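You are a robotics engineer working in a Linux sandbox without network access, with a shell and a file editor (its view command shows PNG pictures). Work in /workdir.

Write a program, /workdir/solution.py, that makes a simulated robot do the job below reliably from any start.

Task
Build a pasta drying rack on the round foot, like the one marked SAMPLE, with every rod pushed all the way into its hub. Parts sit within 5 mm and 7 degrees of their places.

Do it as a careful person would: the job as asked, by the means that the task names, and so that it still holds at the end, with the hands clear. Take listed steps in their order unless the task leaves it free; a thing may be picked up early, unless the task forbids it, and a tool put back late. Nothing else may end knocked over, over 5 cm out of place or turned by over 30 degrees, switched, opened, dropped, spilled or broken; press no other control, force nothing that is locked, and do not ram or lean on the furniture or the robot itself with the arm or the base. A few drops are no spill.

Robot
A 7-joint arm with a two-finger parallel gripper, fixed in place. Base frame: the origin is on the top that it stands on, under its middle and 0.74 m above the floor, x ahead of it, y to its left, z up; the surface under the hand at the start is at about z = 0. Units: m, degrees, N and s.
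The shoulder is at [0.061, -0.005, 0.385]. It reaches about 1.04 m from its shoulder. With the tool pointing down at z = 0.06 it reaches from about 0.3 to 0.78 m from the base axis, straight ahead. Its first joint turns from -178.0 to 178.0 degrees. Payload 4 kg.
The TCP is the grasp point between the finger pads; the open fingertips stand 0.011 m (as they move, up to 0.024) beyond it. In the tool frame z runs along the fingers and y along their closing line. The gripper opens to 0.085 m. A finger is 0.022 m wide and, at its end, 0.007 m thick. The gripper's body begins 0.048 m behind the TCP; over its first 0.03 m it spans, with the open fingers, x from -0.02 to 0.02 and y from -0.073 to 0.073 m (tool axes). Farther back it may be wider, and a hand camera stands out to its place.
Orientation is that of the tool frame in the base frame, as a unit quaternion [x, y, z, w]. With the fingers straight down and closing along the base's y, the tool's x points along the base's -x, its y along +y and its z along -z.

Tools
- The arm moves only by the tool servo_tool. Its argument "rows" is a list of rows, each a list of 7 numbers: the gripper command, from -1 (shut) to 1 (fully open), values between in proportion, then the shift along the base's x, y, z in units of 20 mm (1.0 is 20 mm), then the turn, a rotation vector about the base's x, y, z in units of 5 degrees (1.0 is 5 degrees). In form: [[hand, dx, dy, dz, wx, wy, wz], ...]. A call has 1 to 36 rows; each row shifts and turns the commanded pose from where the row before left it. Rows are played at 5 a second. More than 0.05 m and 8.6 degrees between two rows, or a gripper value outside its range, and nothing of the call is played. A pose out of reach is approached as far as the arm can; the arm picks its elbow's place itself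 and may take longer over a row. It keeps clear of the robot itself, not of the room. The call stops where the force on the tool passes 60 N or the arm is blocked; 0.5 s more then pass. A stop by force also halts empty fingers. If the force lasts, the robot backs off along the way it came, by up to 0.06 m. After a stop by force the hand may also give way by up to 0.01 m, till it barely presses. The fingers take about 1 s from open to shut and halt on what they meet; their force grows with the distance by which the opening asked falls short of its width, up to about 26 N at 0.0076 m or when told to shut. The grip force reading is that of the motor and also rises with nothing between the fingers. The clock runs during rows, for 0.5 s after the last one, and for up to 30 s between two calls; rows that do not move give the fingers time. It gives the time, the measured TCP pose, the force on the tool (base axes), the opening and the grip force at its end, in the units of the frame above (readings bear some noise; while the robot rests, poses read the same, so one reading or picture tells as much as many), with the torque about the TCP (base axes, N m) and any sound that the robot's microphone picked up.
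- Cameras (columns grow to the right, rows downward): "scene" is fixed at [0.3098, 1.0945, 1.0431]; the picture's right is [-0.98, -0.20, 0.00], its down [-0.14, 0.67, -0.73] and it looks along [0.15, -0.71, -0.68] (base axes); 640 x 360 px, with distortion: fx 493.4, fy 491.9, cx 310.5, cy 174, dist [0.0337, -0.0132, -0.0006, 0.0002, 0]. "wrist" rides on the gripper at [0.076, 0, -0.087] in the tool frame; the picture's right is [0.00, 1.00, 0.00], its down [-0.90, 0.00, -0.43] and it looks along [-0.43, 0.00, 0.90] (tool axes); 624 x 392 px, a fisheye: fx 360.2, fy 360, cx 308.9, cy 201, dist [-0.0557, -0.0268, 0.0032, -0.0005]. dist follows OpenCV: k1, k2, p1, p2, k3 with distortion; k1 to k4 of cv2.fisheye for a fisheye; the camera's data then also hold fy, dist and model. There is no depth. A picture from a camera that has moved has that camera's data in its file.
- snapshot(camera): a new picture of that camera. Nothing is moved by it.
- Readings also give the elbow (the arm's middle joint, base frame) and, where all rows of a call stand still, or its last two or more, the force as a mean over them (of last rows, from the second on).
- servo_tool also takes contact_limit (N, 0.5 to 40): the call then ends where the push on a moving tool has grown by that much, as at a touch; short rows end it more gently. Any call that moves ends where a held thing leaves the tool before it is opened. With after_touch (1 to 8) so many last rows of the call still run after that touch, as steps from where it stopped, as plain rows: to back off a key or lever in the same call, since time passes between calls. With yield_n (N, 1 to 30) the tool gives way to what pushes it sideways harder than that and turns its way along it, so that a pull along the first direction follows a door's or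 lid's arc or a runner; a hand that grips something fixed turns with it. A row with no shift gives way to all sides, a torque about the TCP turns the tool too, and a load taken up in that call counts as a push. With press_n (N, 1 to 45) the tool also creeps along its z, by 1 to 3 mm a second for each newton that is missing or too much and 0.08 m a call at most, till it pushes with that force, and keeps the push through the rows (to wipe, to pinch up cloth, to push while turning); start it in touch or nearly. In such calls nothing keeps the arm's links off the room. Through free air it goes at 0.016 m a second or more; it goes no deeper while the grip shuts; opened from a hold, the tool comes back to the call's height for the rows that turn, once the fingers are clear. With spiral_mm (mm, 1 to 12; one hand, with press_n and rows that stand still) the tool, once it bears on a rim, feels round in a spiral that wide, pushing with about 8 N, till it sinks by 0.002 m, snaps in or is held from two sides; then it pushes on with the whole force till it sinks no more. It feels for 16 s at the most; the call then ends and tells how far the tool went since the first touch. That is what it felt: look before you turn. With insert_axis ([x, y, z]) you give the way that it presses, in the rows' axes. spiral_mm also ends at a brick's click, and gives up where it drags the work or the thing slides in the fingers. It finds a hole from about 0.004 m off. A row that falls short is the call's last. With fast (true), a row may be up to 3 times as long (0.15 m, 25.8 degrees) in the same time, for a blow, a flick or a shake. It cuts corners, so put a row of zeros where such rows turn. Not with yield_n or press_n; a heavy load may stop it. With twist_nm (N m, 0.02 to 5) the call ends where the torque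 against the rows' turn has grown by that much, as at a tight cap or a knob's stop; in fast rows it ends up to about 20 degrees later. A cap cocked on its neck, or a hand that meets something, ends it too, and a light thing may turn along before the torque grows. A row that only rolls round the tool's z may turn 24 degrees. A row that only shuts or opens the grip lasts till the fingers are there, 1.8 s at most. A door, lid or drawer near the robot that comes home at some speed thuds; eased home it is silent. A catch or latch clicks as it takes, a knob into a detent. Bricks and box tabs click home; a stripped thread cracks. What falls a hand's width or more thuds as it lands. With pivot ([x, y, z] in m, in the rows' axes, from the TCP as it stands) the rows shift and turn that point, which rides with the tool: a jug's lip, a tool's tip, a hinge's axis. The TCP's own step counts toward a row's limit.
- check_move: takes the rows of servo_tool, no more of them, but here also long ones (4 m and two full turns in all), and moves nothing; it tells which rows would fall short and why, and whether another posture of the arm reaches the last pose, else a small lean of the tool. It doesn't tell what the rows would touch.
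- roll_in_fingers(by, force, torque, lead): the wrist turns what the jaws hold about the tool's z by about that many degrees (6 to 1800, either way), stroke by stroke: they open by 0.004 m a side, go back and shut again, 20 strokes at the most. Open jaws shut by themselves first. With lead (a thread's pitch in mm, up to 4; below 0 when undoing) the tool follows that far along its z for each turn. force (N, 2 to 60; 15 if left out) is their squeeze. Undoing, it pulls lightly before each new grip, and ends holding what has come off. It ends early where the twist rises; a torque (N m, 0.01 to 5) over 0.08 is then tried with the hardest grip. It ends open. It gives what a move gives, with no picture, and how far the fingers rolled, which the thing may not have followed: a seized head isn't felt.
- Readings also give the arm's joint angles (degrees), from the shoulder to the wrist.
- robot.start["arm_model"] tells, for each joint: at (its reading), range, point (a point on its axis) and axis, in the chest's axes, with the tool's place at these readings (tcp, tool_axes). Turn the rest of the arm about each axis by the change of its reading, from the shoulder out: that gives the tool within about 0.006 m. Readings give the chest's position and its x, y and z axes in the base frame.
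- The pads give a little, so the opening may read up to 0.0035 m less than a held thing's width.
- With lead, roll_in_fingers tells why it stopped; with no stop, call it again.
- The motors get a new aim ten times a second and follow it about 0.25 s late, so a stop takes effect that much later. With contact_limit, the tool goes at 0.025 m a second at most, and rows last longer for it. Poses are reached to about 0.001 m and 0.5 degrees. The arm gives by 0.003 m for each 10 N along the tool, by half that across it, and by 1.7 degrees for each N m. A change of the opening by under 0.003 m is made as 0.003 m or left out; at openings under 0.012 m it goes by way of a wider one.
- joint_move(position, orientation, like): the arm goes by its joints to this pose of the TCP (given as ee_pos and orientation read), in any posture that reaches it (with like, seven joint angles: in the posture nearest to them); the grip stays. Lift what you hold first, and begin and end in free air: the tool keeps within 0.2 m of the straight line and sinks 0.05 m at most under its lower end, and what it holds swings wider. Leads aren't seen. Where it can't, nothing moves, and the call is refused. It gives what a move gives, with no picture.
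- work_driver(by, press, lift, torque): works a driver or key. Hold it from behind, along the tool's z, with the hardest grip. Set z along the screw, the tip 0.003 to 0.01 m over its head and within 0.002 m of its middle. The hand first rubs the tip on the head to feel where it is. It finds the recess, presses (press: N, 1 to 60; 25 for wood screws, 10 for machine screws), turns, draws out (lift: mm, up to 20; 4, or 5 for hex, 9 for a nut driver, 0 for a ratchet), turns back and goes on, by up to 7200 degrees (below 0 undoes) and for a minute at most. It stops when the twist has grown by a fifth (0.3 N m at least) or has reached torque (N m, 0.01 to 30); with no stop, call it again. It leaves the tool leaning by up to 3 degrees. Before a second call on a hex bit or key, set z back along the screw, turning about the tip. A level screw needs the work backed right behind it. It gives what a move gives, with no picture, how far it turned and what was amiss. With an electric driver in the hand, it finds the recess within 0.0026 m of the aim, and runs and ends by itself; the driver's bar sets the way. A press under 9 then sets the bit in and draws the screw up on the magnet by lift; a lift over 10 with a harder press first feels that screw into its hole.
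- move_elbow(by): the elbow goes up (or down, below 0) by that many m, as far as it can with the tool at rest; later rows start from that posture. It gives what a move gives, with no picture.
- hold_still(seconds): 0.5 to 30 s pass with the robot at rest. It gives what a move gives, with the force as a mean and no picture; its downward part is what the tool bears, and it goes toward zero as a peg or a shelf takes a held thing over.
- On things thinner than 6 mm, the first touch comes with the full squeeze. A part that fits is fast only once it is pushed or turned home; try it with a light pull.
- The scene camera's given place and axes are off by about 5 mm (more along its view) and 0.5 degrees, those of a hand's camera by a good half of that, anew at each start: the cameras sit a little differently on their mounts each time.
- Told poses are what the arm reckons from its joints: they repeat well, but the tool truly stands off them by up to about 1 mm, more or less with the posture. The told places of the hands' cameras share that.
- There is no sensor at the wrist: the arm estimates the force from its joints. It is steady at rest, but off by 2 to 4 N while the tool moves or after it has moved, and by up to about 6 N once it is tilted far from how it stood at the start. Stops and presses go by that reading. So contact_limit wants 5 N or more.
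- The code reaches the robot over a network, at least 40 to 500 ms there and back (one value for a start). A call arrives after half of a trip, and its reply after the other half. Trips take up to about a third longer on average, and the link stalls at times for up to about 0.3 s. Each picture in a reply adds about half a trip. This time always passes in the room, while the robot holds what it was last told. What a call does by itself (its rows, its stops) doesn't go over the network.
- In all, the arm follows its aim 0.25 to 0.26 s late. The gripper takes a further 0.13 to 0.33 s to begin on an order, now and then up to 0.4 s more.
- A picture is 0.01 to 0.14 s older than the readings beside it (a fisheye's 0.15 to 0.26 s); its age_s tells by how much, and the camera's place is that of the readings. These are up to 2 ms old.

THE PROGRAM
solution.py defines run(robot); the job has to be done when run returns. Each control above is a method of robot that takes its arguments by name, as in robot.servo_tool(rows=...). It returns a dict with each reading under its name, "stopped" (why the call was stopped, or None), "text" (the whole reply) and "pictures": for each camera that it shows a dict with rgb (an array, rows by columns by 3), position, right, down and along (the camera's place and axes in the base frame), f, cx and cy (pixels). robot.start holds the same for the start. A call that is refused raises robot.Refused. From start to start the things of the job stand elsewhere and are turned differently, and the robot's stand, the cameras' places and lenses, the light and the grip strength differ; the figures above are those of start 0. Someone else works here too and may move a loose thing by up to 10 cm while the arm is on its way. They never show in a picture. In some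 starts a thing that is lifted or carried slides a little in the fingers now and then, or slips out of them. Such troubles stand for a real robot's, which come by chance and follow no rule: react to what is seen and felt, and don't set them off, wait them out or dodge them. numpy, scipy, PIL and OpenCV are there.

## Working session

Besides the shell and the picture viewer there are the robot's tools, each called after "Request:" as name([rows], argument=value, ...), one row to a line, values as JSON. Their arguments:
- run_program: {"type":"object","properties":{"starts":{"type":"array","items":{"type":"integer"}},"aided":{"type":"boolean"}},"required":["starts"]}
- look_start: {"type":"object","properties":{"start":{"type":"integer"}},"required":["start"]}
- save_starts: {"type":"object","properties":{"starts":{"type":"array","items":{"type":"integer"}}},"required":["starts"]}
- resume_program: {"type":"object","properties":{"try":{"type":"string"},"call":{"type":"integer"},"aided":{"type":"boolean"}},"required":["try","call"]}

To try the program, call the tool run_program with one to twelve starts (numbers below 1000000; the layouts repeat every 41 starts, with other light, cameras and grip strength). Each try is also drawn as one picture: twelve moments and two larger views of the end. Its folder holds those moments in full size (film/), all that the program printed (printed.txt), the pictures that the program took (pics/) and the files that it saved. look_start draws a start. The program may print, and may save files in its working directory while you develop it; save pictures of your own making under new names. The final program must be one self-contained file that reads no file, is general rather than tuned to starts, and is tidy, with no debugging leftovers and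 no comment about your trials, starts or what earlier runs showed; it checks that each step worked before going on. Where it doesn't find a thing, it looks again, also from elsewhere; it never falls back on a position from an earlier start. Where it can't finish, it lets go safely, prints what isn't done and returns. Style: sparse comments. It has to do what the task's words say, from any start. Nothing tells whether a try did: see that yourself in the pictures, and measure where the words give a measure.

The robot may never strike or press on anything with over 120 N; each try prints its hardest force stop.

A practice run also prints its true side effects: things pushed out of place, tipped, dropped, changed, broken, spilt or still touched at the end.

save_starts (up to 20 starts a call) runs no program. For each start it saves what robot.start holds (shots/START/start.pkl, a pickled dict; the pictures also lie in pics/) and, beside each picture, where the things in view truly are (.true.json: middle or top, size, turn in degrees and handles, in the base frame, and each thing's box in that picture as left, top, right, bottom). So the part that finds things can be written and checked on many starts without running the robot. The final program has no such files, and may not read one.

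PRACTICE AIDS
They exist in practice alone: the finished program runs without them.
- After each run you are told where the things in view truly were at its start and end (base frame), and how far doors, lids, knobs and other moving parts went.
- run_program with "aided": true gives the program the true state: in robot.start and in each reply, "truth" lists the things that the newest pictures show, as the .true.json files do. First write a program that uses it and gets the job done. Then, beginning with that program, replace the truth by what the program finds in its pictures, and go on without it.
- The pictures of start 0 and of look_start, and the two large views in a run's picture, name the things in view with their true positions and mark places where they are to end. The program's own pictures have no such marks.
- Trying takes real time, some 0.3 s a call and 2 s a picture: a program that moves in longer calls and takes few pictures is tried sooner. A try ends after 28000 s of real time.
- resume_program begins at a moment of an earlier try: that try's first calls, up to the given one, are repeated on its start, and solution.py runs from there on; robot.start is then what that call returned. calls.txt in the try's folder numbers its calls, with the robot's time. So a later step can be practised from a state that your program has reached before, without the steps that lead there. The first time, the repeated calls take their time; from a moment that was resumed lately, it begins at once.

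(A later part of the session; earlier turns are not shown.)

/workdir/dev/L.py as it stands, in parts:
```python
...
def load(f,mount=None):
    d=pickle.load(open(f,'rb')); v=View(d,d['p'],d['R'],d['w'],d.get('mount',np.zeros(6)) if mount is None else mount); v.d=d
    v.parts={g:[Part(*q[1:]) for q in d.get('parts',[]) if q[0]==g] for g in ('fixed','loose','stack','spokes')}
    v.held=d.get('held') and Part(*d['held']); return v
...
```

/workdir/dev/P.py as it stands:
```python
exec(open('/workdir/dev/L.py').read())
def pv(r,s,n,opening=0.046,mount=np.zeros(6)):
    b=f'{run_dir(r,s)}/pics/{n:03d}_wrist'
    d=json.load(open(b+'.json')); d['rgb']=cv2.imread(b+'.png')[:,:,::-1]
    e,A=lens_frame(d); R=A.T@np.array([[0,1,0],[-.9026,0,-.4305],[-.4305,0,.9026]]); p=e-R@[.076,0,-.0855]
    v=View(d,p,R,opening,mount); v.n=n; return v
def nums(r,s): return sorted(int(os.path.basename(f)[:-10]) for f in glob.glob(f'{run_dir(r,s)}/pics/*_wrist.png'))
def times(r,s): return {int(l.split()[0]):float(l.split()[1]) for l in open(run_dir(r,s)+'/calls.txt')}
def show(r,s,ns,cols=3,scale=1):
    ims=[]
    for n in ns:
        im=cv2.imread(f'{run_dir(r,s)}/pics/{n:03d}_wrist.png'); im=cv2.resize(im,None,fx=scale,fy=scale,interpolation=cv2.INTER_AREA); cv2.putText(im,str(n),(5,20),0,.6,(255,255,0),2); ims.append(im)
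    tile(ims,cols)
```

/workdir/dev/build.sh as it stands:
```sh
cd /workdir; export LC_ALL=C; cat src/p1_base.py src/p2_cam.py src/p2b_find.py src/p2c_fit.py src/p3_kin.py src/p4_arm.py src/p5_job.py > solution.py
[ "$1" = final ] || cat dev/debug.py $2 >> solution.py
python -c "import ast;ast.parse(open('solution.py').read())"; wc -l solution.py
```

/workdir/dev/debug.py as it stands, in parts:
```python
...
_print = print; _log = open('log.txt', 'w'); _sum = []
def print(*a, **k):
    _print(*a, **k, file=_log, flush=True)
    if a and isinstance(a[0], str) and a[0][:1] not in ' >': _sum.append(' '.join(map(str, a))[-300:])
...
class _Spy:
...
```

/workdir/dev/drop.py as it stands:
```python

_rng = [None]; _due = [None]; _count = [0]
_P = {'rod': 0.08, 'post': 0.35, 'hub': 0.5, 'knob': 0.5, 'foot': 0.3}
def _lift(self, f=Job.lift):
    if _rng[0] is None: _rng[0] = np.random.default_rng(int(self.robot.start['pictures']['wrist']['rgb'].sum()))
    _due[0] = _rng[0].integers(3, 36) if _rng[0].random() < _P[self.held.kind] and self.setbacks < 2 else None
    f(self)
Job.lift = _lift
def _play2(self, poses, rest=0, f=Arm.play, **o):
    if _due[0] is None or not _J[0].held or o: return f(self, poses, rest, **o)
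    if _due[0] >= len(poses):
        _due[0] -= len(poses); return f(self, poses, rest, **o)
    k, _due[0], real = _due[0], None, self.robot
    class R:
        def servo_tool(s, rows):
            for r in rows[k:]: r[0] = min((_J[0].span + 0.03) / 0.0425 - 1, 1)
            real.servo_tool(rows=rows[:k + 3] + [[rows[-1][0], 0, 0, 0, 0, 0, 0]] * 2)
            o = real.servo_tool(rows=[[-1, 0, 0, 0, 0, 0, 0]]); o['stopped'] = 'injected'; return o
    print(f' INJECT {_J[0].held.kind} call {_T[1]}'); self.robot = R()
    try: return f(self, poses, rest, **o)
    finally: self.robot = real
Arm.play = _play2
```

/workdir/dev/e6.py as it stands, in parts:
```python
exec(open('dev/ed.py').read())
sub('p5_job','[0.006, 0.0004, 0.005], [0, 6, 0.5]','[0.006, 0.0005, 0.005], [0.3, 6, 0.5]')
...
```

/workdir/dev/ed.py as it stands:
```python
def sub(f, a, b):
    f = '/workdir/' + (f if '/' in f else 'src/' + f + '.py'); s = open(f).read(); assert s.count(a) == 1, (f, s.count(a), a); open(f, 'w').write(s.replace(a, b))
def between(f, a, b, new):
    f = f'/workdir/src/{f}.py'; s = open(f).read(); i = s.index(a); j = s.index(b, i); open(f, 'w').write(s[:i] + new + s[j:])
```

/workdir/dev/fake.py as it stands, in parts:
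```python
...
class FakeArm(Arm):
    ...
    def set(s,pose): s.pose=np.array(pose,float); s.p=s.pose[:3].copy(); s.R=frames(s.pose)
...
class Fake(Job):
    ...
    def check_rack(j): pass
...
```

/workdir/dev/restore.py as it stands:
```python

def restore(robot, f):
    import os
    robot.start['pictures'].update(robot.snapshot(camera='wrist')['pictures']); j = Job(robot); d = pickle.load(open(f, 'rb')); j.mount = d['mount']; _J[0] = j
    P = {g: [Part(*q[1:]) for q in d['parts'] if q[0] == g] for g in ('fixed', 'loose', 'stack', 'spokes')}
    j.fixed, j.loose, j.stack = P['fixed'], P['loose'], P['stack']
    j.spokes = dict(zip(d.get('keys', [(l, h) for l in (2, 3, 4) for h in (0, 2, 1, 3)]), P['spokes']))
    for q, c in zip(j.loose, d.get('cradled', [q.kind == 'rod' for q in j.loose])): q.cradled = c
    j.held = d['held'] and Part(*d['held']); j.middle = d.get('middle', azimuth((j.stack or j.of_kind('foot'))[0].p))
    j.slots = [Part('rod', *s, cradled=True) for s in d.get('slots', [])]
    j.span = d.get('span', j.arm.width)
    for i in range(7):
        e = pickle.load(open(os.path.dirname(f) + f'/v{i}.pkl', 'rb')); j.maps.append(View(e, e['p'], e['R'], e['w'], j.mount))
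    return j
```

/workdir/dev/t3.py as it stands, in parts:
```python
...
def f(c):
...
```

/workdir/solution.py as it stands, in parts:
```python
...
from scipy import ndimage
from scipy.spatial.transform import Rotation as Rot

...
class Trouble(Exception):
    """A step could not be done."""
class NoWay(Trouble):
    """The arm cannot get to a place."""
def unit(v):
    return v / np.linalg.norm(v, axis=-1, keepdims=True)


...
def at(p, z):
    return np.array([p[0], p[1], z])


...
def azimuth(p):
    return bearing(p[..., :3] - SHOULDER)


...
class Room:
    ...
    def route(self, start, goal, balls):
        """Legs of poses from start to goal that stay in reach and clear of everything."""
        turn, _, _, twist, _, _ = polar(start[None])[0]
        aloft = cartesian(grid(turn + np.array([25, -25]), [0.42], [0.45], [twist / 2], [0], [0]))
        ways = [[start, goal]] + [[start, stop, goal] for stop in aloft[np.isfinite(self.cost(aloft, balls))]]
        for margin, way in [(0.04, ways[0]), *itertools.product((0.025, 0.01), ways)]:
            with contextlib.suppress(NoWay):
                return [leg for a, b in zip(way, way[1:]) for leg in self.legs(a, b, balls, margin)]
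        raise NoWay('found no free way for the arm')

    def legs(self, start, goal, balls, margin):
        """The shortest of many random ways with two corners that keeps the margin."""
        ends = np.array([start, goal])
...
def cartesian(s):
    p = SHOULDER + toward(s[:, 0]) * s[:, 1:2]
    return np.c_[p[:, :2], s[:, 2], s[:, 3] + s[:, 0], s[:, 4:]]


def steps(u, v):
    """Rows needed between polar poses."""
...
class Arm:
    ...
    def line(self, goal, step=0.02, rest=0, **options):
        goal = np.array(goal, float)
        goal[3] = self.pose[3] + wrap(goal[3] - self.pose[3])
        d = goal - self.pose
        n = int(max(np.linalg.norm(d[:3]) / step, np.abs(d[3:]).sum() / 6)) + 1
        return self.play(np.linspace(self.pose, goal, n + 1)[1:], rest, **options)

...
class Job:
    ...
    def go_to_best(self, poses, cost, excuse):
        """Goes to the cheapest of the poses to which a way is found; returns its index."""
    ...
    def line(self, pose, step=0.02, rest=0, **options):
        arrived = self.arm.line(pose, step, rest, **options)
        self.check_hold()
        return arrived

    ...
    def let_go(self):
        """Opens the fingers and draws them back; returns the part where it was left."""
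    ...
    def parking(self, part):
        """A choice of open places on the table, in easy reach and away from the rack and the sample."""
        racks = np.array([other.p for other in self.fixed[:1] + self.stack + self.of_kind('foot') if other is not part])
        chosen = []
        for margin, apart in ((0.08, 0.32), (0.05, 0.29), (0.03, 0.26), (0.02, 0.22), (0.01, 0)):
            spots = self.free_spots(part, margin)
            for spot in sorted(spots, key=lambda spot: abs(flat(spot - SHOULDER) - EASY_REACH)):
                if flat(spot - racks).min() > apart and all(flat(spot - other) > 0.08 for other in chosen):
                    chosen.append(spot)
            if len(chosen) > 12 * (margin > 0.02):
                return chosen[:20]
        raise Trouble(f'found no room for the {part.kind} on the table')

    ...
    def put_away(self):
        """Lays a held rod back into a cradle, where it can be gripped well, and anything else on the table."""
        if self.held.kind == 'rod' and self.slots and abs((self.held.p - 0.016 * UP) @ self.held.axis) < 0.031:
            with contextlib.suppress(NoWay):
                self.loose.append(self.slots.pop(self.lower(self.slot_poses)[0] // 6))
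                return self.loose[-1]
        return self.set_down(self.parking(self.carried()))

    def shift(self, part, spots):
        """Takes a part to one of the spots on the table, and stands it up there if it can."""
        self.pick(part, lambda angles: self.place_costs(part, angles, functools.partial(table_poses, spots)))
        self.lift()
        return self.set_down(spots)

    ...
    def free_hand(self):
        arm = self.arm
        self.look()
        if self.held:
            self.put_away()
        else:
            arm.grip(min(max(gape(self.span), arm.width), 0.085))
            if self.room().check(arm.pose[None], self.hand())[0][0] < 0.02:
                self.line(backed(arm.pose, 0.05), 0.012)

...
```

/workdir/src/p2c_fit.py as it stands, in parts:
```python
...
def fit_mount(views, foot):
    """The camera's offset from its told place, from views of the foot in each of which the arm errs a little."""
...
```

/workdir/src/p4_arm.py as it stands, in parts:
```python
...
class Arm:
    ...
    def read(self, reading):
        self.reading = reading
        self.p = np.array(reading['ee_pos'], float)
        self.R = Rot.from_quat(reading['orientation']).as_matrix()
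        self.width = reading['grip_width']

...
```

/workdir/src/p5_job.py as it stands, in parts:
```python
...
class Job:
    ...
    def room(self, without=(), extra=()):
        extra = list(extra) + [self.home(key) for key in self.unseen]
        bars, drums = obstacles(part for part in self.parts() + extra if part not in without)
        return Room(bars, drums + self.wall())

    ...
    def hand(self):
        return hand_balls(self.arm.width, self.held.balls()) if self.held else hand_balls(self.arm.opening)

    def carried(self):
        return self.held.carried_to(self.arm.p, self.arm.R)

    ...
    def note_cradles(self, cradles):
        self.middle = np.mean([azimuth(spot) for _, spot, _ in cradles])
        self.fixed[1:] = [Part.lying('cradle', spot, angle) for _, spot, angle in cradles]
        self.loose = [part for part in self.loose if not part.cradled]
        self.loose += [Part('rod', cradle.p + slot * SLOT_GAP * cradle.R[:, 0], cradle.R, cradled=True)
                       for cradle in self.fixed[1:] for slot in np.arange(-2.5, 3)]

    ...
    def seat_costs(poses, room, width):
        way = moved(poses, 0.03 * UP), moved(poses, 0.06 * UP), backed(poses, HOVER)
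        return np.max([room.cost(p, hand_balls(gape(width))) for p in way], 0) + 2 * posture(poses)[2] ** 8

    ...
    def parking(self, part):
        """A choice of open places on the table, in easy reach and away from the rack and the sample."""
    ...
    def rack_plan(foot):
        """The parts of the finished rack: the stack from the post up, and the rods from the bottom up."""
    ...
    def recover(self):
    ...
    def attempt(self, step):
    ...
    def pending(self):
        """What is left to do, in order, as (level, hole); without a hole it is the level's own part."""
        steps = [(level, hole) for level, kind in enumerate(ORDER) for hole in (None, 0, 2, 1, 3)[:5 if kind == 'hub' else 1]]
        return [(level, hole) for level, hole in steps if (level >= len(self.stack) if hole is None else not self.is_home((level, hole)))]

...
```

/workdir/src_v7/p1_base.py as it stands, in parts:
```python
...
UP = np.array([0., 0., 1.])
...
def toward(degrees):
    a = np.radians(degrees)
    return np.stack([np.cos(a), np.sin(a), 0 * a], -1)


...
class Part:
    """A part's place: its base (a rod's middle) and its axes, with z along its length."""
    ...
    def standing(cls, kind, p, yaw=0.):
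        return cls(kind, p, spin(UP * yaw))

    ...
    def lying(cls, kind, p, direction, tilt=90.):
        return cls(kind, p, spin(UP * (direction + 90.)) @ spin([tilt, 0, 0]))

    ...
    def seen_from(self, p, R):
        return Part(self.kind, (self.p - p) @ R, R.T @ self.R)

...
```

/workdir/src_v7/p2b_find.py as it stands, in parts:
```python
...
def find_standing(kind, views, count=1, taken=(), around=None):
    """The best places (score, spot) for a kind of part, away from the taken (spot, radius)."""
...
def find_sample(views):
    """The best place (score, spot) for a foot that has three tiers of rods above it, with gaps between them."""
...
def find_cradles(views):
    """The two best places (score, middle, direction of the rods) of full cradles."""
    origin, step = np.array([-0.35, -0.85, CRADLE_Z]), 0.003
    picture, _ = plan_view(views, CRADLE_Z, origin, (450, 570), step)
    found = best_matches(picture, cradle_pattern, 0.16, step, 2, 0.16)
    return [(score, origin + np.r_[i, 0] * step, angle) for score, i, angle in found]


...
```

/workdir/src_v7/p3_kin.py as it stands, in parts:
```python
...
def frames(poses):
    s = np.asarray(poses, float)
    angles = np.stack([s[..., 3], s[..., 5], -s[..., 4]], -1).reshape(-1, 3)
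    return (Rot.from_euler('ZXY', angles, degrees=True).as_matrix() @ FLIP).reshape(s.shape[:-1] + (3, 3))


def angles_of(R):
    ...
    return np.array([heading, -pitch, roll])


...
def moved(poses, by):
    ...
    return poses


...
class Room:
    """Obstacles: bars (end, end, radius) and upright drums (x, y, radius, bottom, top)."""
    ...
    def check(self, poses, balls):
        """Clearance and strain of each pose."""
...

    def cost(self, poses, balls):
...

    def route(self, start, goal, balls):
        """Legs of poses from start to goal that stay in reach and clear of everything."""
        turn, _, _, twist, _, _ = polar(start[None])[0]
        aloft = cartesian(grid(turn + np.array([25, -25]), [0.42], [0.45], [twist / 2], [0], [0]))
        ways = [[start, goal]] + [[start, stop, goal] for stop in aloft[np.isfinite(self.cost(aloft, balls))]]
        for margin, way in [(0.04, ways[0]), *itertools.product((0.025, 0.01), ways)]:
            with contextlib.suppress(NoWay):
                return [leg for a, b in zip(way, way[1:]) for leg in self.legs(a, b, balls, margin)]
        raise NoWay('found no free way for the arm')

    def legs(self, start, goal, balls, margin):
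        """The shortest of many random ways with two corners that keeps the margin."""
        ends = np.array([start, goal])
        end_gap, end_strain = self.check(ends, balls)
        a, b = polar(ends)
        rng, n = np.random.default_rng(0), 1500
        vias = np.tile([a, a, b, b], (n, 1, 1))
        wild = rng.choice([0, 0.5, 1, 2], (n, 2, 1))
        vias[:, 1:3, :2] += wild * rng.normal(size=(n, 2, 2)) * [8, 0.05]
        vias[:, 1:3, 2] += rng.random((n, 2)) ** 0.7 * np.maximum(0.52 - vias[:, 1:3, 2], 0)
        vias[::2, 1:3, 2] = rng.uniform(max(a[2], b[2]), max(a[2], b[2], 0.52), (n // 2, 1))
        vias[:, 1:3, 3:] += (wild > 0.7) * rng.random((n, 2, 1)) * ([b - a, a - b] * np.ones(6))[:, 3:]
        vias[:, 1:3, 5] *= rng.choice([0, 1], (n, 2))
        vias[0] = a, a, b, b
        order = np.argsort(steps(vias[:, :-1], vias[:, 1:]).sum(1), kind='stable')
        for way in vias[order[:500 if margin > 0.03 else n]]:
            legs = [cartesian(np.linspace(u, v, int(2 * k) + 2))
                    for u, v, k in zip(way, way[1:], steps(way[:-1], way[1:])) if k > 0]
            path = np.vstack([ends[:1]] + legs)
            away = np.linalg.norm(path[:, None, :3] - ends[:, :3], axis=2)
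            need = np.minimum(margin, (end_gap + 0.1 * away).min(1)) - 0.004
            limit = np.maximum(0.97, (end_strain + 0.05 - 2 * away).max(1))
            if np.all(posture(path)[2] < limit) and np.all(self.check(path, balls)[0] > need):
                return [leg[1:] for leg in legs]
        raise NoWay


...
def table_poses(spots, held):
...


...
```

View /workdir/pics/a.png

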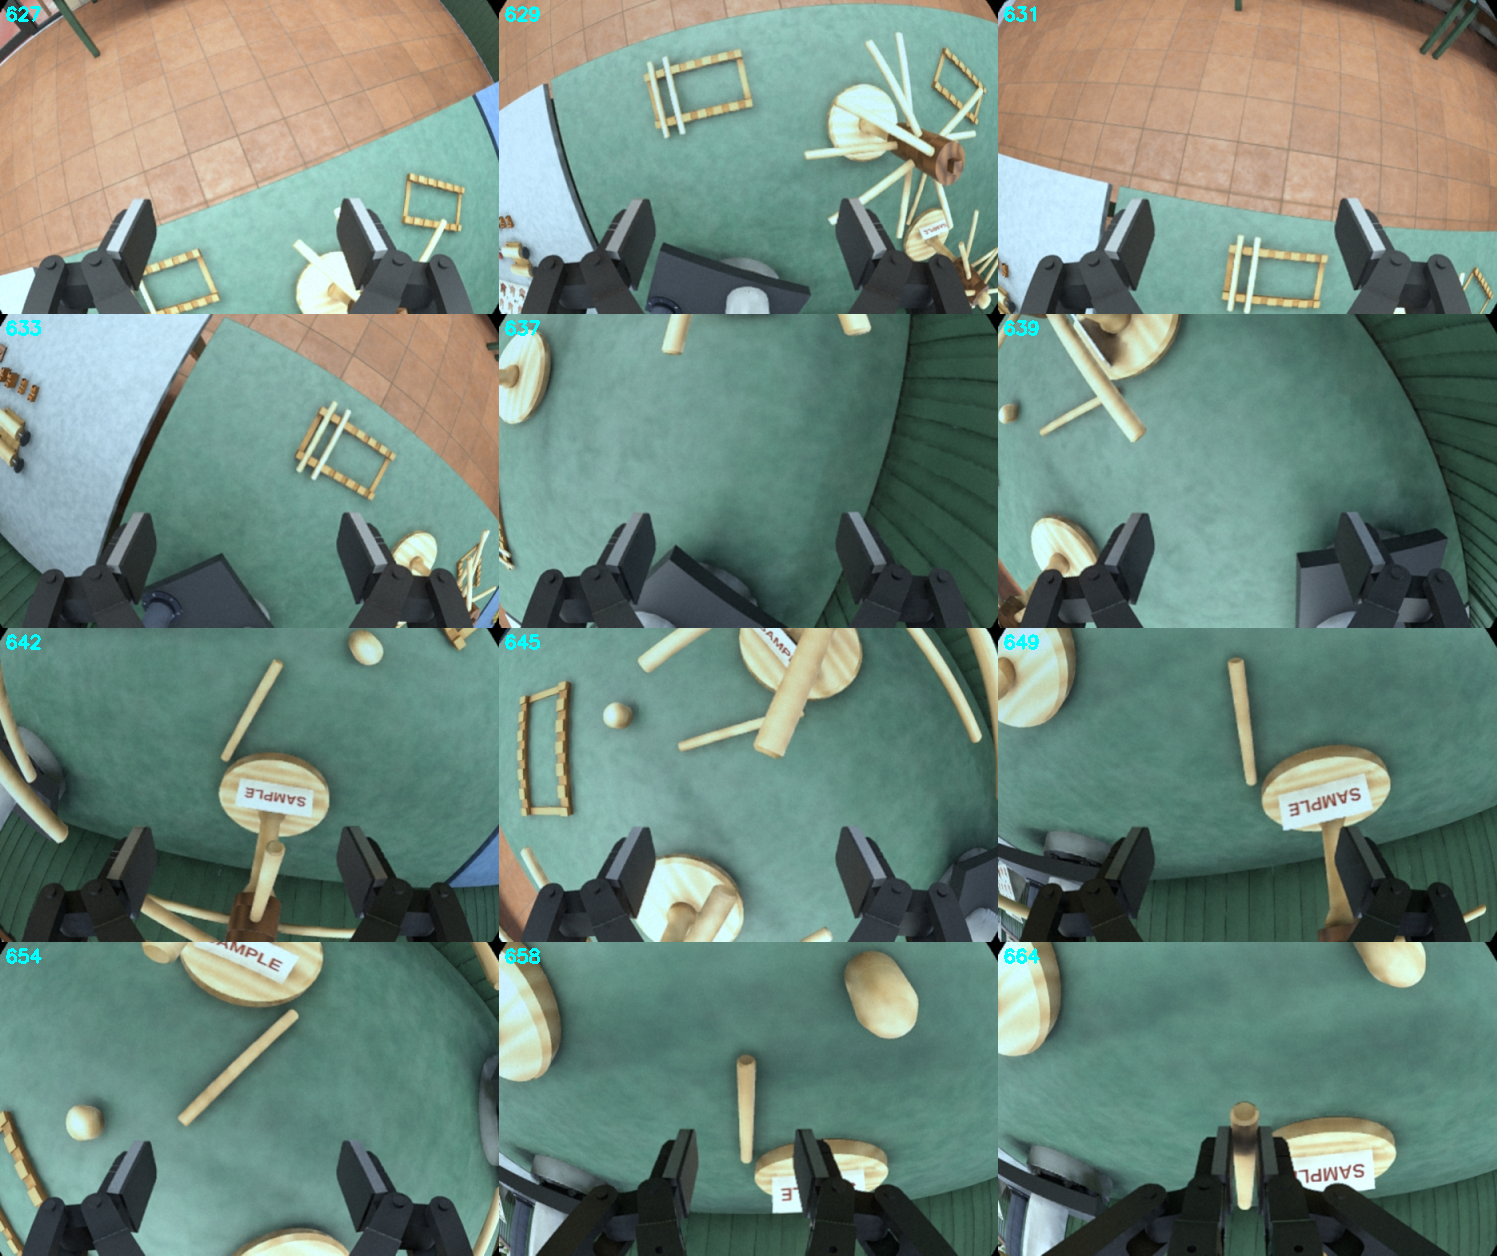

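```bash
cd /workdir && cat dev/fake.py; cat > /tmp/s101.py <<'E'
exec(open('dev/P.py').read())
if not os.path.exists('/tmp/s101.pkl'):
    q,m=fit_mount([pv(60,101,n,.085) for n in (34,37,39,42,45,47)],Part('foot',np.array([.5,-.104,0])))
    maps=[pv(60,101,n,.085,m) for n in (5,7,11,14,16,19,22,24)]
    pickle.dump((m,find_cradles(maps),find_sample(maps),find_standing('knob',[pv(60,101,n,.085,m) for n in (642,645,654)])),open('/tmp/s101.pkl','wb'))
m,cr,sa,kn=pickle.load(open('/tmp/s101.pkl','rb'))
j=Job.__new__(Job); j.fixed=[Part('sample',sa[1])]; j.loose=[]; j.note_cradles(cr); j.slots=j.loose; j.loose=[Part('knob',kn[0][1])]
foot=Part.standing('foot',np.array([.504,-.091,0]),119); st,rods=j.rack_plan(foot); j.stack=[foot]+st[:4]
j.spokes={i:r for i,r in enumerate(rods) if i<8 or r.p[1]>-0.02}; j.unseen=set(); j.setbacks=0; j.rng=np.random.default_rng(0)
j.maps=[pv(60,101,n,.085,m) for n in (617,623,625,627,629,631,633)]
v=pv(60,101,664,.012,m)
class A: pass
j.arm=A(); j.arm.p,j.arm.R=v.p,v.R; j.arm.pose=np.r_[v.p,angles_of(v.R)]; j.arm.width=.012; j.span=.012
j.held=Part.lying('rod',np.array([.419,-.325,.078]),13).seen_from(v.p,v.R)
E
cat > /tmp/m.py <<'E'
exec(open('/tmp/s101.py').read())
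print(sa,kn,j.held.p); room=j.room(); print(room.check(j.arm.pose[None],j.hand()))
spots=j.parking(j.carried()); poses=table_poses(spots,j.held); cost=j.seat_costs(poses,room,.012); print(len(spots),np.isfinite(cost).sum(),cost.min())
g=moved(poses[cost.argmin()],.06*UP); print(g)
t=time.time()
try: print([l[-1] for l in room.route(j.arm.pose,g,j.hand())])
except NoWay: print('noway')
print(time.time()-t)
for d in (0,.03,.06,.09,.12,.15):
    for a in range(0,360,45):
        P=np.array([moved(j.arm.pose,d*toward(a)+z*UP) for z in np.arange(0,.36,.03)]); gp,stn=room.check(P,j.hand()); print(d,a,gp[0].round(3),gp.min().round(3),stn[0].round(2),stn.max().round(2),end=' | ')
    print()
E
python /tmp/m.py
```

```text
exec(open('/workdir/dev/L.py').read())
import re,io
class FakeArm(Arm):
    def __init__(s,pose): s.reading={'stopped':None}; s.opening=s.width=0.085; s.set(pose); s.obj=0
    def set(s,pose): s.pose=np.array(pose,float); s.p=s.pose[:3].copy(); s.R=frames(s.pose)
    def play(s,poses,rest=0,**o):
        poses=np.array(poses,float); poses[:,3]=s.pose[3]+wrap(np.diff(poses[:,3],prepend=s.pose[3])).cumsum(); s.set(poses[-1]); return True
    def grip(s,o): s.opening=o; s.width=max(o,s.obj); return s.width
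    def raise_elbow(s): pass
    def wound_up(s): return False
class Done(Exception): pass
class R: Refused=ZeroDivisionError
class Fake(Job):
    def __init__(j,d,n):
        v=load(f'{d}/v{n}.pkl'); P=v.parts; j.robot=R
        j.fixed,j.loose,j.stack=P['fixed'],P['loose'],P['stack']; j.spokes=dict(zip(v.d['keys'],P['spokes']))
        for q,c in zip(j.loose,v.d['cradled']): q.cradled=c
        j.slots=[Part('rod',*s,cradled=True) for s in v.d['slots']]; j.middle=v.d['middle']
        j.maps=[load(f'{d}/v{i}.pkl',v.d['mount']) for i in range(8)]
        j.lost,j.pushed,j.unseen,j.held,j.span,j.slid,j.setbacks,j.bumps,j.rng=[],[],set(),None,0.,False,0,0,np.random.default_rng(0)
        j.arm=FakeArm(cartesian(np.array([[azimuth(j.stack[0].p),.42,.47,0,10,0]]))[0]); j.log=[]; j.v=v
    def look(j): return j.arm
    def feel(j,v): return True
    def refresh(j,*a): return True
    refresh_lying=refresh
    def check_rack(j): pass
    def pick(j,part,costs):
        j.arm.obj=grip_width(part); Job.pick(j,part,costs); j.log.append(f'pick{polar(j.arm.pose[None])[0].round(2).tolist()}')
    def sight(j,pose): j.go(pose); raise Done
def states(runs):
    out=[]
    for d in sorted(sum([glob.glob(f'/workdir/runs/{a:03d}_start*') for a in runs],[])):
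        L=open(d+'/log.txt').read()
        for m in re.finditer(r'> add_(part (\w+)|rod).*\n(?:    elbow.*\n)*      m \[v(\d+)\]',L): out.append((d,m[2] or 'rod',int(m[3])))
    return out
def setup(d,kind,n,seed):
    rng=np.random.default_rng(seed); j=Fake(d,n)
    part=min(j.of_kind(kind),key=lambda q:flat(q.p-j.v.p-0.08*j.v.R[:,2])); j.loose.remove(part)
    if part.cradled: j.slots.append(part)
    room=Room(*obstacles(j.parts())); room.drums=room.drums[1:]
    while True:
        t=rng.random()*(rng.random()<0.7); spot=at(part.p+t*(j.stack[0].p-part.p)+rng.normal(size=3)*0.05,0)
        tilt=rng.choice(RESTING_TILTS[kind]) if rng.random()<0.3 else 90
        q=Part.resting(kind,spot,rng.uniform(0,360),tilt)
        if room.gaps(q.balls()).min()>-0.004 and flat(spot-SHOULDER)>0.17: break
    j.loose=[p for p in j.loose if p.kind!=kind or kind!='hub']+[q]
    return j,q,tilt
def trial(a):
    d,kind,n,seed=a; j,q,tilt=setup(*a); t=time.time(); buf=io.StringIO(); ok=False
    info=f'{d[14:]} {kind} v{n} s{seed} tilt{tilt} az{azimuth(q.middle):.0f} r{flat(q.middle-SHOULDER):.2f} dir{wrap(bearing(q.axis)-azimuth(q.p)):.0f} rack{flat(q.middle-j.stack[0].p):.2f} n{len(j.spokes)}'
    if kind=='rod': j.of_kind=lambda k:[p for p in j.loose if p.kind==k and (k!='rod' or p not in keep)]; keep=j.loose[:-1]
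    with contextlib.redirect_stdout(buf):
        try: j.attempt(j.advance)
        except Done: ok=True
        except Trouble: pass
    S=buf.getvalue().replace('Setback: ','').strip().split('\n')
    return ok,kind,len(j.log),len(S)*bool(S[0]),time.time()-t,info,S[-1]
if __name__=='__main__' and sys.argv[0].endswith('fake.py'):
    from multiprocessing import Pool
    S=states([51,52]); rng=np.random.default_rng(1); A=[]
    for kind,c in zip(('post','hub','knob','rod'),map(int,sys.argv[1:5])):
        K=[s for s in S if s[1]==kind]; A+=[(*K[(7*i)%len(K)],i) for i in range(c)]
    Rs=[]
    for r in Pool(2).imap(trial,A):
        Rs.append(r)
        if not r[0]: print(r[5],'picks',r[2],r[6],flush=True)
    for kind in ('post','hub','knob','rod'):
        K=[r for r in Rs if r[1]==kind]
        if K: print(kind,sum(r[0] for r in K),'/',len(K),'picks',np.bincount([r[2] for r in K if r[0]]),'setbacks',np.bincount([r[3] for r in K if r[0]]),'t',np.mean([r[4] for r in K]).round(1))
(np.float32(0.77825695), array([ 0.3158, -0.4439,  0.    ])) [(np.float64(0.801238950710414), array([ 0.564, -0.362,  0.   ]))] [-0.0482 -0.0009  0.0565]
(array([0.0123]), array([0.]))
9 52 0.0
[  0.2939   0.3973   0.091  -31.9149 -29.9168   0.    ]
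noway
14.91201663017273
0 0 0.012 -0.065 0.0 2.11 | 0 45 0.012 -0.065 0.0 2.11 | 0 90 0.012 -0.065 0.0 2.11 | 0 135 0.012 -0.065 0.0 2.11 | 0 180 0.012 -0.065 0.0 2.11 | 0 225 0.012 -0.065 0.0 2.11 | 0 270 0.012 -0.065 0.0 2.11 | 0 315 0.012 -0.065 0.0 2.11 | 
0.03 0 0.029 -0.064 0.39 2.47 | 0.03 45 0.008 -0.049 0.13 2.52 | 0.03 90 -0.003 -0.047 0.0 1.82 | 0.03 135 -0.017 -0.059 0.0 1.56 | 0.03 180 0.001 -0.065 0.0 1.55 | 0.03 225 -0.003 -0.065 0.0 1.83 | 0.03 270 0.011 -0.065 0.2 2.42 | 0.03 315 0.022 -0.065 0.41 2.43 | 
0.06 0 0.028 -0.046 0.78 2.45 | 0.06 45 -0.011 -0.021 0.29 2.55 | 0.06 90 -0.013 -0.018 0.0 1.66 | 0.06 135 -0.024 -0.038 0.0 1.26 | 0.06 180 -0.021 -0.065 0.0 1.23 | 0.06 225 -0.032 -0.065 0.0 1.65 | 0.06 270 -0.0 -0.065 0.43 2.35 | 0.06 315 0.022 -0.065 0.84 2.37 | 
0.09 0 0.027 -0.024 1.18 2.42 | 0.09 45 -0.02 -0.024 0.47 2.57 | 0.09 90 -0.026 -0.026 0.0 1.56 | 0.09 135 -0.017 -0.024 0.0 1.04 | 0.09 180 -0.041 -0.065 0.0 0.98 | 0.09 225 -0.06 -0.068 0.0 1.5 | 0.09 270 -0.008 -0.065 0.67 2.28 | 0.09 315 0.025 -0.065 1.26 2.31 | 
0.12 0 0.036 -0.001 1.59 2.5 | 0.12 45 -0.018 -0.018 0.66 2.58 | 0.12 90 -0.036 -0.036 0.0 1.48 | 0.12 135 -0.009 -0.025 0.0 0.86 | 0.12 180 -0.058 -0.075 0.0 0.78 | 0.12 225 -0.06 -0.089 0.0 1.39 | 0.12 270 -0.011 -0.065 0.92 2.21 | 0.12 315 0.032 -0.065 1.69 2.59 | 
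0.15 0 0.033 0.025 1.99 2.87 | 0.15 45 -0.005 -0.027 0.87 2.59 | 0.15 90 -0.033 -0.035 0.0 1.42 | 0.15 135 -0.023 -0.041 0.0 0.72 | 0.15 180 -0.06 -0.084 0.0 0.6 | 0.15 225 -0.077 -0.1 0.0 1.29 | 0.15 270 -0.009 -0.065 1.19 2.14 | 0.15 315 0.047 -0.046 2.12 2.99 | 
```

```bash
cd /workdir && cp -r src src_v8 && cp solution.py solution_060.bak && cat > /tmp/e.py <<'E'
exec(open('dev/ed.py').read())
sub('p3_kin','''        raise NoWay('found no free way for the arm')
''','''        out = self.way_out(start, balls)
        return [out] + self.legs(out[-1], goal, balls, 0.015)

    def way_out(self, start, balls):
        """Poses that lead from a tight place up into free air, found by growing a tree of small random steps."""
        step, rng = np.array([1.6, 0.012, 0.012, 5, 2.5, 2.5]), np.random.default_rng(0)
        (start_gap,), (start_strain,) = self.check(start[None], balls)
        for margin in (0.02, 0.01):
            nodes, parents, gaps = polar(start[None]) / step, np.zeros(1, int), np.array([start_gap])
            low, high = np.array([[-40, 0.25, 0.05, -150, -45, -45], [40, 0.7, 0.6, 150, 45, 45]]) / step + np.eye(6)[0] * nodes[0]
            for _ in range(150):
                aims = rng.uniform(low, high, (200, 6))
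                near = KDTree(nodes).query(aims)[1]
                new = nodes[near] + unit(unit(aims - nodes[near]) + 0.4 * rng.normal(size=aims.shape))
                gap, strain = self.check(cartesian(new * step), balls)
                good = (gap > np.minimum(gaps[near], margin)) & (strain < max(start_strain, 0.97))
                nodes, parents, gaps = np.vstack([nodes, new[good]]), np.r_[parents, near[good]], np.r_[gaps, gap[good]]
                path = list(np.flatnonzero((nodes[:, 2] * step[2] > 0.42) & (gaps > 0.04))[:1])
                while path and path[-1]:
                    path.append(parents[path[-1]])
                if path:
                    return cartesian(nodes[path[::-1]] * step).repeat(2, axis=0)
        raise NoWay('found no free way for the arm')
''')
sub('p3_kin','''        raise NoWay


def polar''','''        raise NoWay('found no free way for the arm')


def polar''')
sub('p1_base','''from scipy.spatial.transform''','''from scipy.spatial import KDTree
from scipy.spatial.transform''')
sub('p5_job','''raise Trouble(f'found no room for the''','''raise NoWay(f'found no room for the''')
sub('p5_job','''    def shift(self, part, spots):''','''    def lower_anyhow(self):
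        """Lowers the held part just as it hangs till it touches, over an open place if the arm gets to one."""
        with contextlib.suppress(NoWay):
            poses = np.array([[*at(spot, 0.22), azimuth(spot), 0, 0] for spot in self.parking(self.carried())])
            self.go_to_best(poses, self.room().cost(poses, self.hand()), 'found no open place')
        self.line(np.r_[at(self.arm.pose, 0.03), self.arm.pose[3:]], 0.003, contact_limit=6)
        self.lost.append(self.let_go())

    def shift(self, part, spots):''')
sub('p5_job','''        if self.held:
            self.put_away()
        else:''','''        if self.held:
            try:
                self.put_away()
            except NoWay:
                self.lower_anyhow()
        else:''')
E
python /tmp/e.py; cat > /tmp/m.py <<'E'
exec(open('/tmp/s101.py').read())
room=j.room()
t=time.time()
out=room.way_out(j.arm.pose,j.hand()); print(len(out),time.time()-t); g,s=room.check(out,j.hand()); print(np.c_[polar(out),g,s][::6].round(3))
E
python /tmp/m.py
```

```text
92 0.5013794898986816
[[-36.241   0.531   0.103  47.909 -30.031   4.937   0.012   0.   ]
 [-36.155   0.535   0.131  41.97  -27.205   6.615   0.02    0.081]
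 [-34.811   0.533   0.157  41.9   -24.828  10.092   0.024   0.093]
 [-34.174   0.533   0.183  41.912 -21.399  12.492   0.022   0.066]
 [-31.861   0.531   0.194  42.94  -16.589  12.306   0.026   0.   ]
 [-29.651   0.529   0.21   43.685 -11.661  12.437   0.028   0.   ]
 [-28.047   0.529   0.236  41.526 -10.056  14.371   0.021   0.   ]
 [-25.962   0.53    0.26   41.317 -10.752  13.94    0.03    0.   ]
 [-25.646   0.542   0.282  43.442 -10.991  15.822   0.027   0.135]
 [-24.443   0.552   0.29   50.51  -13.986  13.113   0.027   0.324]
 [-22.322   0.561   0.315  55.395 -14.728  12.667   0.04    0.595]
 [-22.208   0.573   0.34   58.417 -16.946  10.136   0.04    0.877]
 [-22.669   0.575   0.366  59.287 -15.921   7.326   0.038   0.84 ]
 [-23.439   0.565   0.382  64.177 -18.8     5.645   0.026   0.752]
 [-23.196   0.564   0.403  68.248 -17.282   2.264   0.039   0.482]
 [-23.512   0.57    0.425  65.157 -19.111  -0.577   0.059   0.691]]
```

```bash
cd /workdir && cat > /tmp/e.py <<'E'
exec(open('dev/ed.py').read())
between('p3_kin','    def route(self','    def legs(self','''    def route(self, start, goal, balls):
        """Legs of poses from start to goal that stay in reach and clear of everything."""
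        with contextlib.suppress(NoWay):
            return self.legs(start, goal, balls, 0.04)
        for margin in (0.025, 0.012):
            with contextlib.suppress(NoWay):
                return self.legs(start, goal, balls, margin)
            with contextlib.suppress(NoWay):
                up, down = (self.way_out(end, balls, margin - 0.003) for end in (start, goal))
                return [up] + self.legs(up[-1], down[-1], balls, margin) + [down[::-1]]
        raise NoWay('found no free way for the arm')

    def way_out(self, start, balls, margin):
        """A leg that leads from a tight place up into free air, found by growing a tree of small random steps."""
        step, rng = np.array([1.6, 0.012, 0.012, 5, 2.5, 2.5]), np.random.default_rng(0)
        nodes, parents = polar(start[None]) / step, np.zeros(1, int)
        gaps, strain = self.check(start[None], balls)
        limit = max(strain[0], 0.97)
        low, high = np.array([[azimuth(start) - 40, 0.25, 0.05, -150, -45, -45], [azimuth(start) + 40, 0.7, 0.6, 150, 45, 45]]) / step
        for _ in range(150):
            aims = rng.uniform(low, high, (200, 6))
            near = KDTree(nodes).query(aims)[1]
            new = nodes[near] + unit(unit(aims - nodes[near]) + 0.4 * rng.normal(size=aims.shape))
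            gap, strain = self.check(cartesian(new * step), balls)
            good = (gap > np.minimum(gaps[near], margin)) & (strain < limit)
            nodes, parents, gaps = np.vstack([nodes, new[good]]), np.r_[parents, near[good]], np.r_[gaps, gap[good]]
            for last in np.flatnonzero((nodes[:, 2] * step[2] > 0.42) & (gaps > 0.04)):
                path = [last]
                while path[0]:
                    path.insert(0, parents[path[0]])
                return cartesian(nodes[path] * step).repeat(2, axis=0)
        raise NoWay

''')
sub('p3_kin','''        raise NoWay('found no free way for the arm')


def polar''','''        raise NoWay


def polar''')
sub('dev/fake.py','''class Done(Exception): pass''','''_W=[]
def _wo(s,*a,f=Room.way_out):
    _W.append(0); r=f(s,*a); _W[-1]=len(r)//2
    R=frames(r); assert Rot.from_matrix(R[1:]@R[:-1].transpose(0,2,1)).magnitude().max()<np.radians(8); return r
Room.way_out=_wo
class Done(Exception): pass''')
sub('dev/fake.py','''    d,kind,n,seed=a; j''','''    _W.clear(); d,kind,n,seed=a; j''')
sub('dev/fake.py','''info,S[-1]''','''info,S[-1],list(_W)''')
sub('dev/fake.py','''        if not r[0]: print(r[5],'picks',r[2],r[6],flush=True)''','''        if not r[0] or r[7]: print(r[0],r[5],'picks',r[2],r[6],r[7][:8],round(r[4]),flush=True)''')
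sub('dev/fake.py','''    def check_rack(j): pass''','''    def check_rack(j): pass
    def seek(j,*a): raise Trouble('seek')''')
E
python /tmp/e.py; cat > /tmp/m.py <<'E'
exec(open('/tmp/s101.py').read())
room=j.room(); g=np.array([0.2939,0.3973,0.091,-31.9149,-29.9168,0.]); t=time.time()
print([len(l) for l in room.route(j.arm.pose,g,j.hand())],time.time()-t)
E
python /tmp/m.py; time OMP_NUM_THREADS=1 OPENBLAS_NUM_THREADS=1 python dev/fake.py 20 50 50 100
```

```text
[108, 10, 38, 1, 82] 6.397978782653809
True 051_start43 hub v61 s1 tilt90 az-27 r0.33 dir-38 rack0.19 n4 picks 2  [46, 41] 16
False 052_start45 knob v137 s6 tilt90 az4 r0.29 dir-123 rack0.20 n12 picks 0 the knob is out of reach. [] 12
False 052_start59 knob v116 s9 tilt0 az48 r0.36 dir-48 rack0.12 n12 picks 0 the knob is out of reach. [] 6
False 052_start75 knob v151 s14 tilt90 az44 r0.23 dir-133 rack0.18 n12 picks 0 the knob is out of reach. [] 14
True 052_start50 knob v161 s21 tilt90 az69 r0.49 dir86 rack0.17 n12 picks 2  [42, 47] 9
True 052_start78 knob v177 s24 tilt90 az23 r0.50 dir146 rack0.11 n12 picks 3  [1, 45, 50, 43] 10
True 051_start54 knob v117 s30 tilt90 az-35 r0.62 dir153 rack0.20 n12 picks 3  [1, 46, 46, 44] 12
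True 052_start49 knob v162 s33 tilt90 az47 r0.47 dir-137 rack0.12 n12 picks 3  [45, 45] 9
True 052_start50 knob v161 s38 tilt90 az55 r0.56 dir125 rack0.16 n12 picks 3  [45, 41, 41, 44, 47, 47] 23
False 052_start48 knob v149 s45 tilt90 az-9 r0.55 dir-161 rack0.11 n12 picks 0 the knob is out of reach. [] 9
False 051_start54 knob v117 s47 tilt90 az-46 r0.70 dir119 rack0.35 n12 picks 0 the knob is out of reach. [] 8
False 051_start54 rod v109 s14 tilt90 az-37 r0.56 dir-48 rack0.19 n11 picks 0 the rod is out of reach. [] 1
True 051_start43 rod v120 s40 tilt90 az-16 r0.38 dir-73 rack0.11 n11 picks 3  [1, 44, 51, 43] 18
True 051_start46 rod v104 s43 tilt90 az40 r0.35 dir-129 rack0.12 n7 picks 2  [43, 36] 12
True 052_start59 rod v78 s60 tilt90 az46 r0.53 dir59 rack0.10 n7 picks 3  [48, 41] 6
True 052_start76 rod v123 s64 tilt90 az3 r0.58 dir14 rack0.12 n9 picks 3  [1, 42, 48, 45] 14
True 051_start41 rod v126 s71 tilt90 az6 r0.58 dir56 rack0.12 n11 picks 2  [1, 48, 59, 40] 14
False 051_start47 rod v114 s80 tilt90 az56 r0.46 dir-9 rack0.14 n11 picks 0 the rod is out of reach. [] 1
True 051_start51 rod v84 s81 tilt90 az-12 r0.43 dir179 rack0.15 n6 picks 2  [40, 43] 9
False 052_start45 rod v123 s87 tilt90 az6 r0.46 dir-5 rack0.12 n10 picks 0 the rod is out of reach. [] 1
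True 052_start48 rod v135 s89 tilt90 az18 r0.45 dir72 rack0.17 n10 picks 2  [42, 40] 18
False 052_start59 rod v96 s95 tilt90 az66 r0.51 dir-36 rack0.10 n9 picks 0 the rod is out of reach. [] 2
False 052_start76 rod v135 s99 tilt90 az29 r0.49 dir-174 rack0.14 n11 picks 0 the rod is out of reach. [] 1
post 20 / 20 picks [ 0  3 11  6] setbacks [20] t 1.7
hub 50 / 50 picks [ 0  1 26 23] setbacks [50] t 3.9
knob 45 / 50 picks [ 0  3 12 30] setbacks [45] t 6.3
rod 95 / 100 picks [ 0  0 69 26] setbacks [95] t 2.7
real	7m0.355s
user	9m21.120s
sys	0m7.503s
```

```bash
cd /workdir && cat > /tmp/m.py <<'E'
exec(open('/tmp/s101.py').read())
os.makedirs('/workdir/dev/st101',exist_ok=True)
for i,v in enumerate(j.maps):
    d=dict(v.lens); d.update(p=v.p,R=v.R,w=v.opening); pickle.dump(d,open(f'/workdir/dev/st101/v{i}.pkl','wb'))
left=sorted(j.slots,key=lambda s:-s.p[1])[:2]; j.loose+=left; j.slots=[s for s in j.slots if s not in left]
keys=[(2+i//4,i%4) for i in j.spokes]
d=dict(mount=m,parts=[(g,q.kind,q.p,q.R) for g in ('fixed','loose','stack','spokes') for q in (getattr(j,g) if g!='spokes' else j.spokes.values())],keys=keys,cradled=[q.cradled for q in j.loose],span=.012,slots=[(q.p,q.R) for q in j.slots],middle=j.middle,held=('rod',j.held.p,j.held.R))
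pickle.dump(d,open('/workdir/dev/st101/s.pkl','wb')); print(keys)
E
python /tmp/m.py; cat > dev/x.py <<'E'
exec(open('/workdir/dev/restore.py').read())
def run(robot):
    j = restore(_Spy(robot), '/workdir/dev/st101/s.pkl')
    try:
        j.recover()
        while j.pending(): j.attempt(j.advance)
        j.attempt(j.finish)
    except Exception: print(traceback.format_exc()[-900:])
    print('END', j.pending()); _print(' | '.join(_sum)[-900:])
E
bash dev/build.sh dbg dev/x.py
```

```text
[(2, 0), (2, 1), (2, 2), (2, 3), (3, 0), (3, 1), (3, 2), (3, 3), (4, 3)]
2094 solution.py
```

Request:
resume_program(try="060_start101", call=603)

```text
start 101: the program ran to its end; ended at 1938 s after 264 calls; force stops 0; side effects: none; picture: runs/061_start101/film.png
truly, at the start (base frame, m): round rack foot middle [0.5, -0.104, 0.02], turned 121.0 degrees; rack post middle [0.662, -0.173, 0.083], turned 8.0 degrees; rack hub middle [0.649, -0.084, 0.031], turned -174.0 degrees; drying rod middle [0.717, -0.412, 0.018], turned 89.0 degrees; drying rod middle [0.718, -0.382, 0.018], turned 89.0 degrees; drying rod middle [0.719, -0.35, 0.018], turned 89.0 degrees; drying rod middle [0.719, -0.318, 0.018], turned 89.0 degrees; rack hub middle [0.603, 0.144, 0.031], turned -109.0 degrees; drying rod middle [0.72, -0.286, 0.018], turned 89.0 degrees; drying rod middle [0.721, -0.254, 0.018], turned 89.0 degrees; drying rod middle [0.483, 0.188, 0.018], turned 124.0 degrees; drying rod middle [0.465, 0.215, 0.018], turned 124.0 degrees; rack hub middle [0.339, -0.121, 0.031], turned 35.0 degrees; drying rod middle [0.447, 0.241, 0.018], turned 124.0 degrees; drying rod middle [0.43, 0.268, 0.018], turned 124.0 degrees; drying rod middle [0.412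, 0.294, 0.018], turned 124.0 degrees
truly, at the end (base frame, m): round rack foot middle [0.504, -0.091, 0.02], turned 119.0 degrees; rack post middle [0.504, -0.091, 0.107], turned 29.0 degrees; rack hub middle [0.505, -0.091, 0.205], turned -151.0 degrees; drying rod middle [0.417, -0.088, 0.292], turned 90.0 degrees; drying rod middle [0.508, -0.003, 0.292], turned -1.0 degrees; drying rod middle [0.429, -0.046, 0.246], turned 60.0 degrees; drying rod middle [0.55, -0.015, 0.246], turned -30.0 degrees; rack hub middle [0.505, -0.091, 0.251], turned -121.0 degrees; drying rod middle [0.463, -0.013, 0.2], turned 29.0 degrees; drying rod middle [0.582, -0.048, 0.2], turned -60.0 degrees; drying rod middle [0.427, -0.134, 0.2], turned 119.0 degrees; drying rod middle [0.547, -0.168, 0.2], turned -152.0 degrees; rack hub middle [0.505, -0.091, 0.296], turned 89.0 degrees; drying rod middle [0.46, -0.167, 0.246], turned 149.0 degrees; drying rod middle [0.58, -0.137, 0.246], turned -121.0 degrees; drying rod middle [0.593, -0.093, 0.292], turned -92.0 degrees
Setback: the rod slid in the fingers. | END []
```

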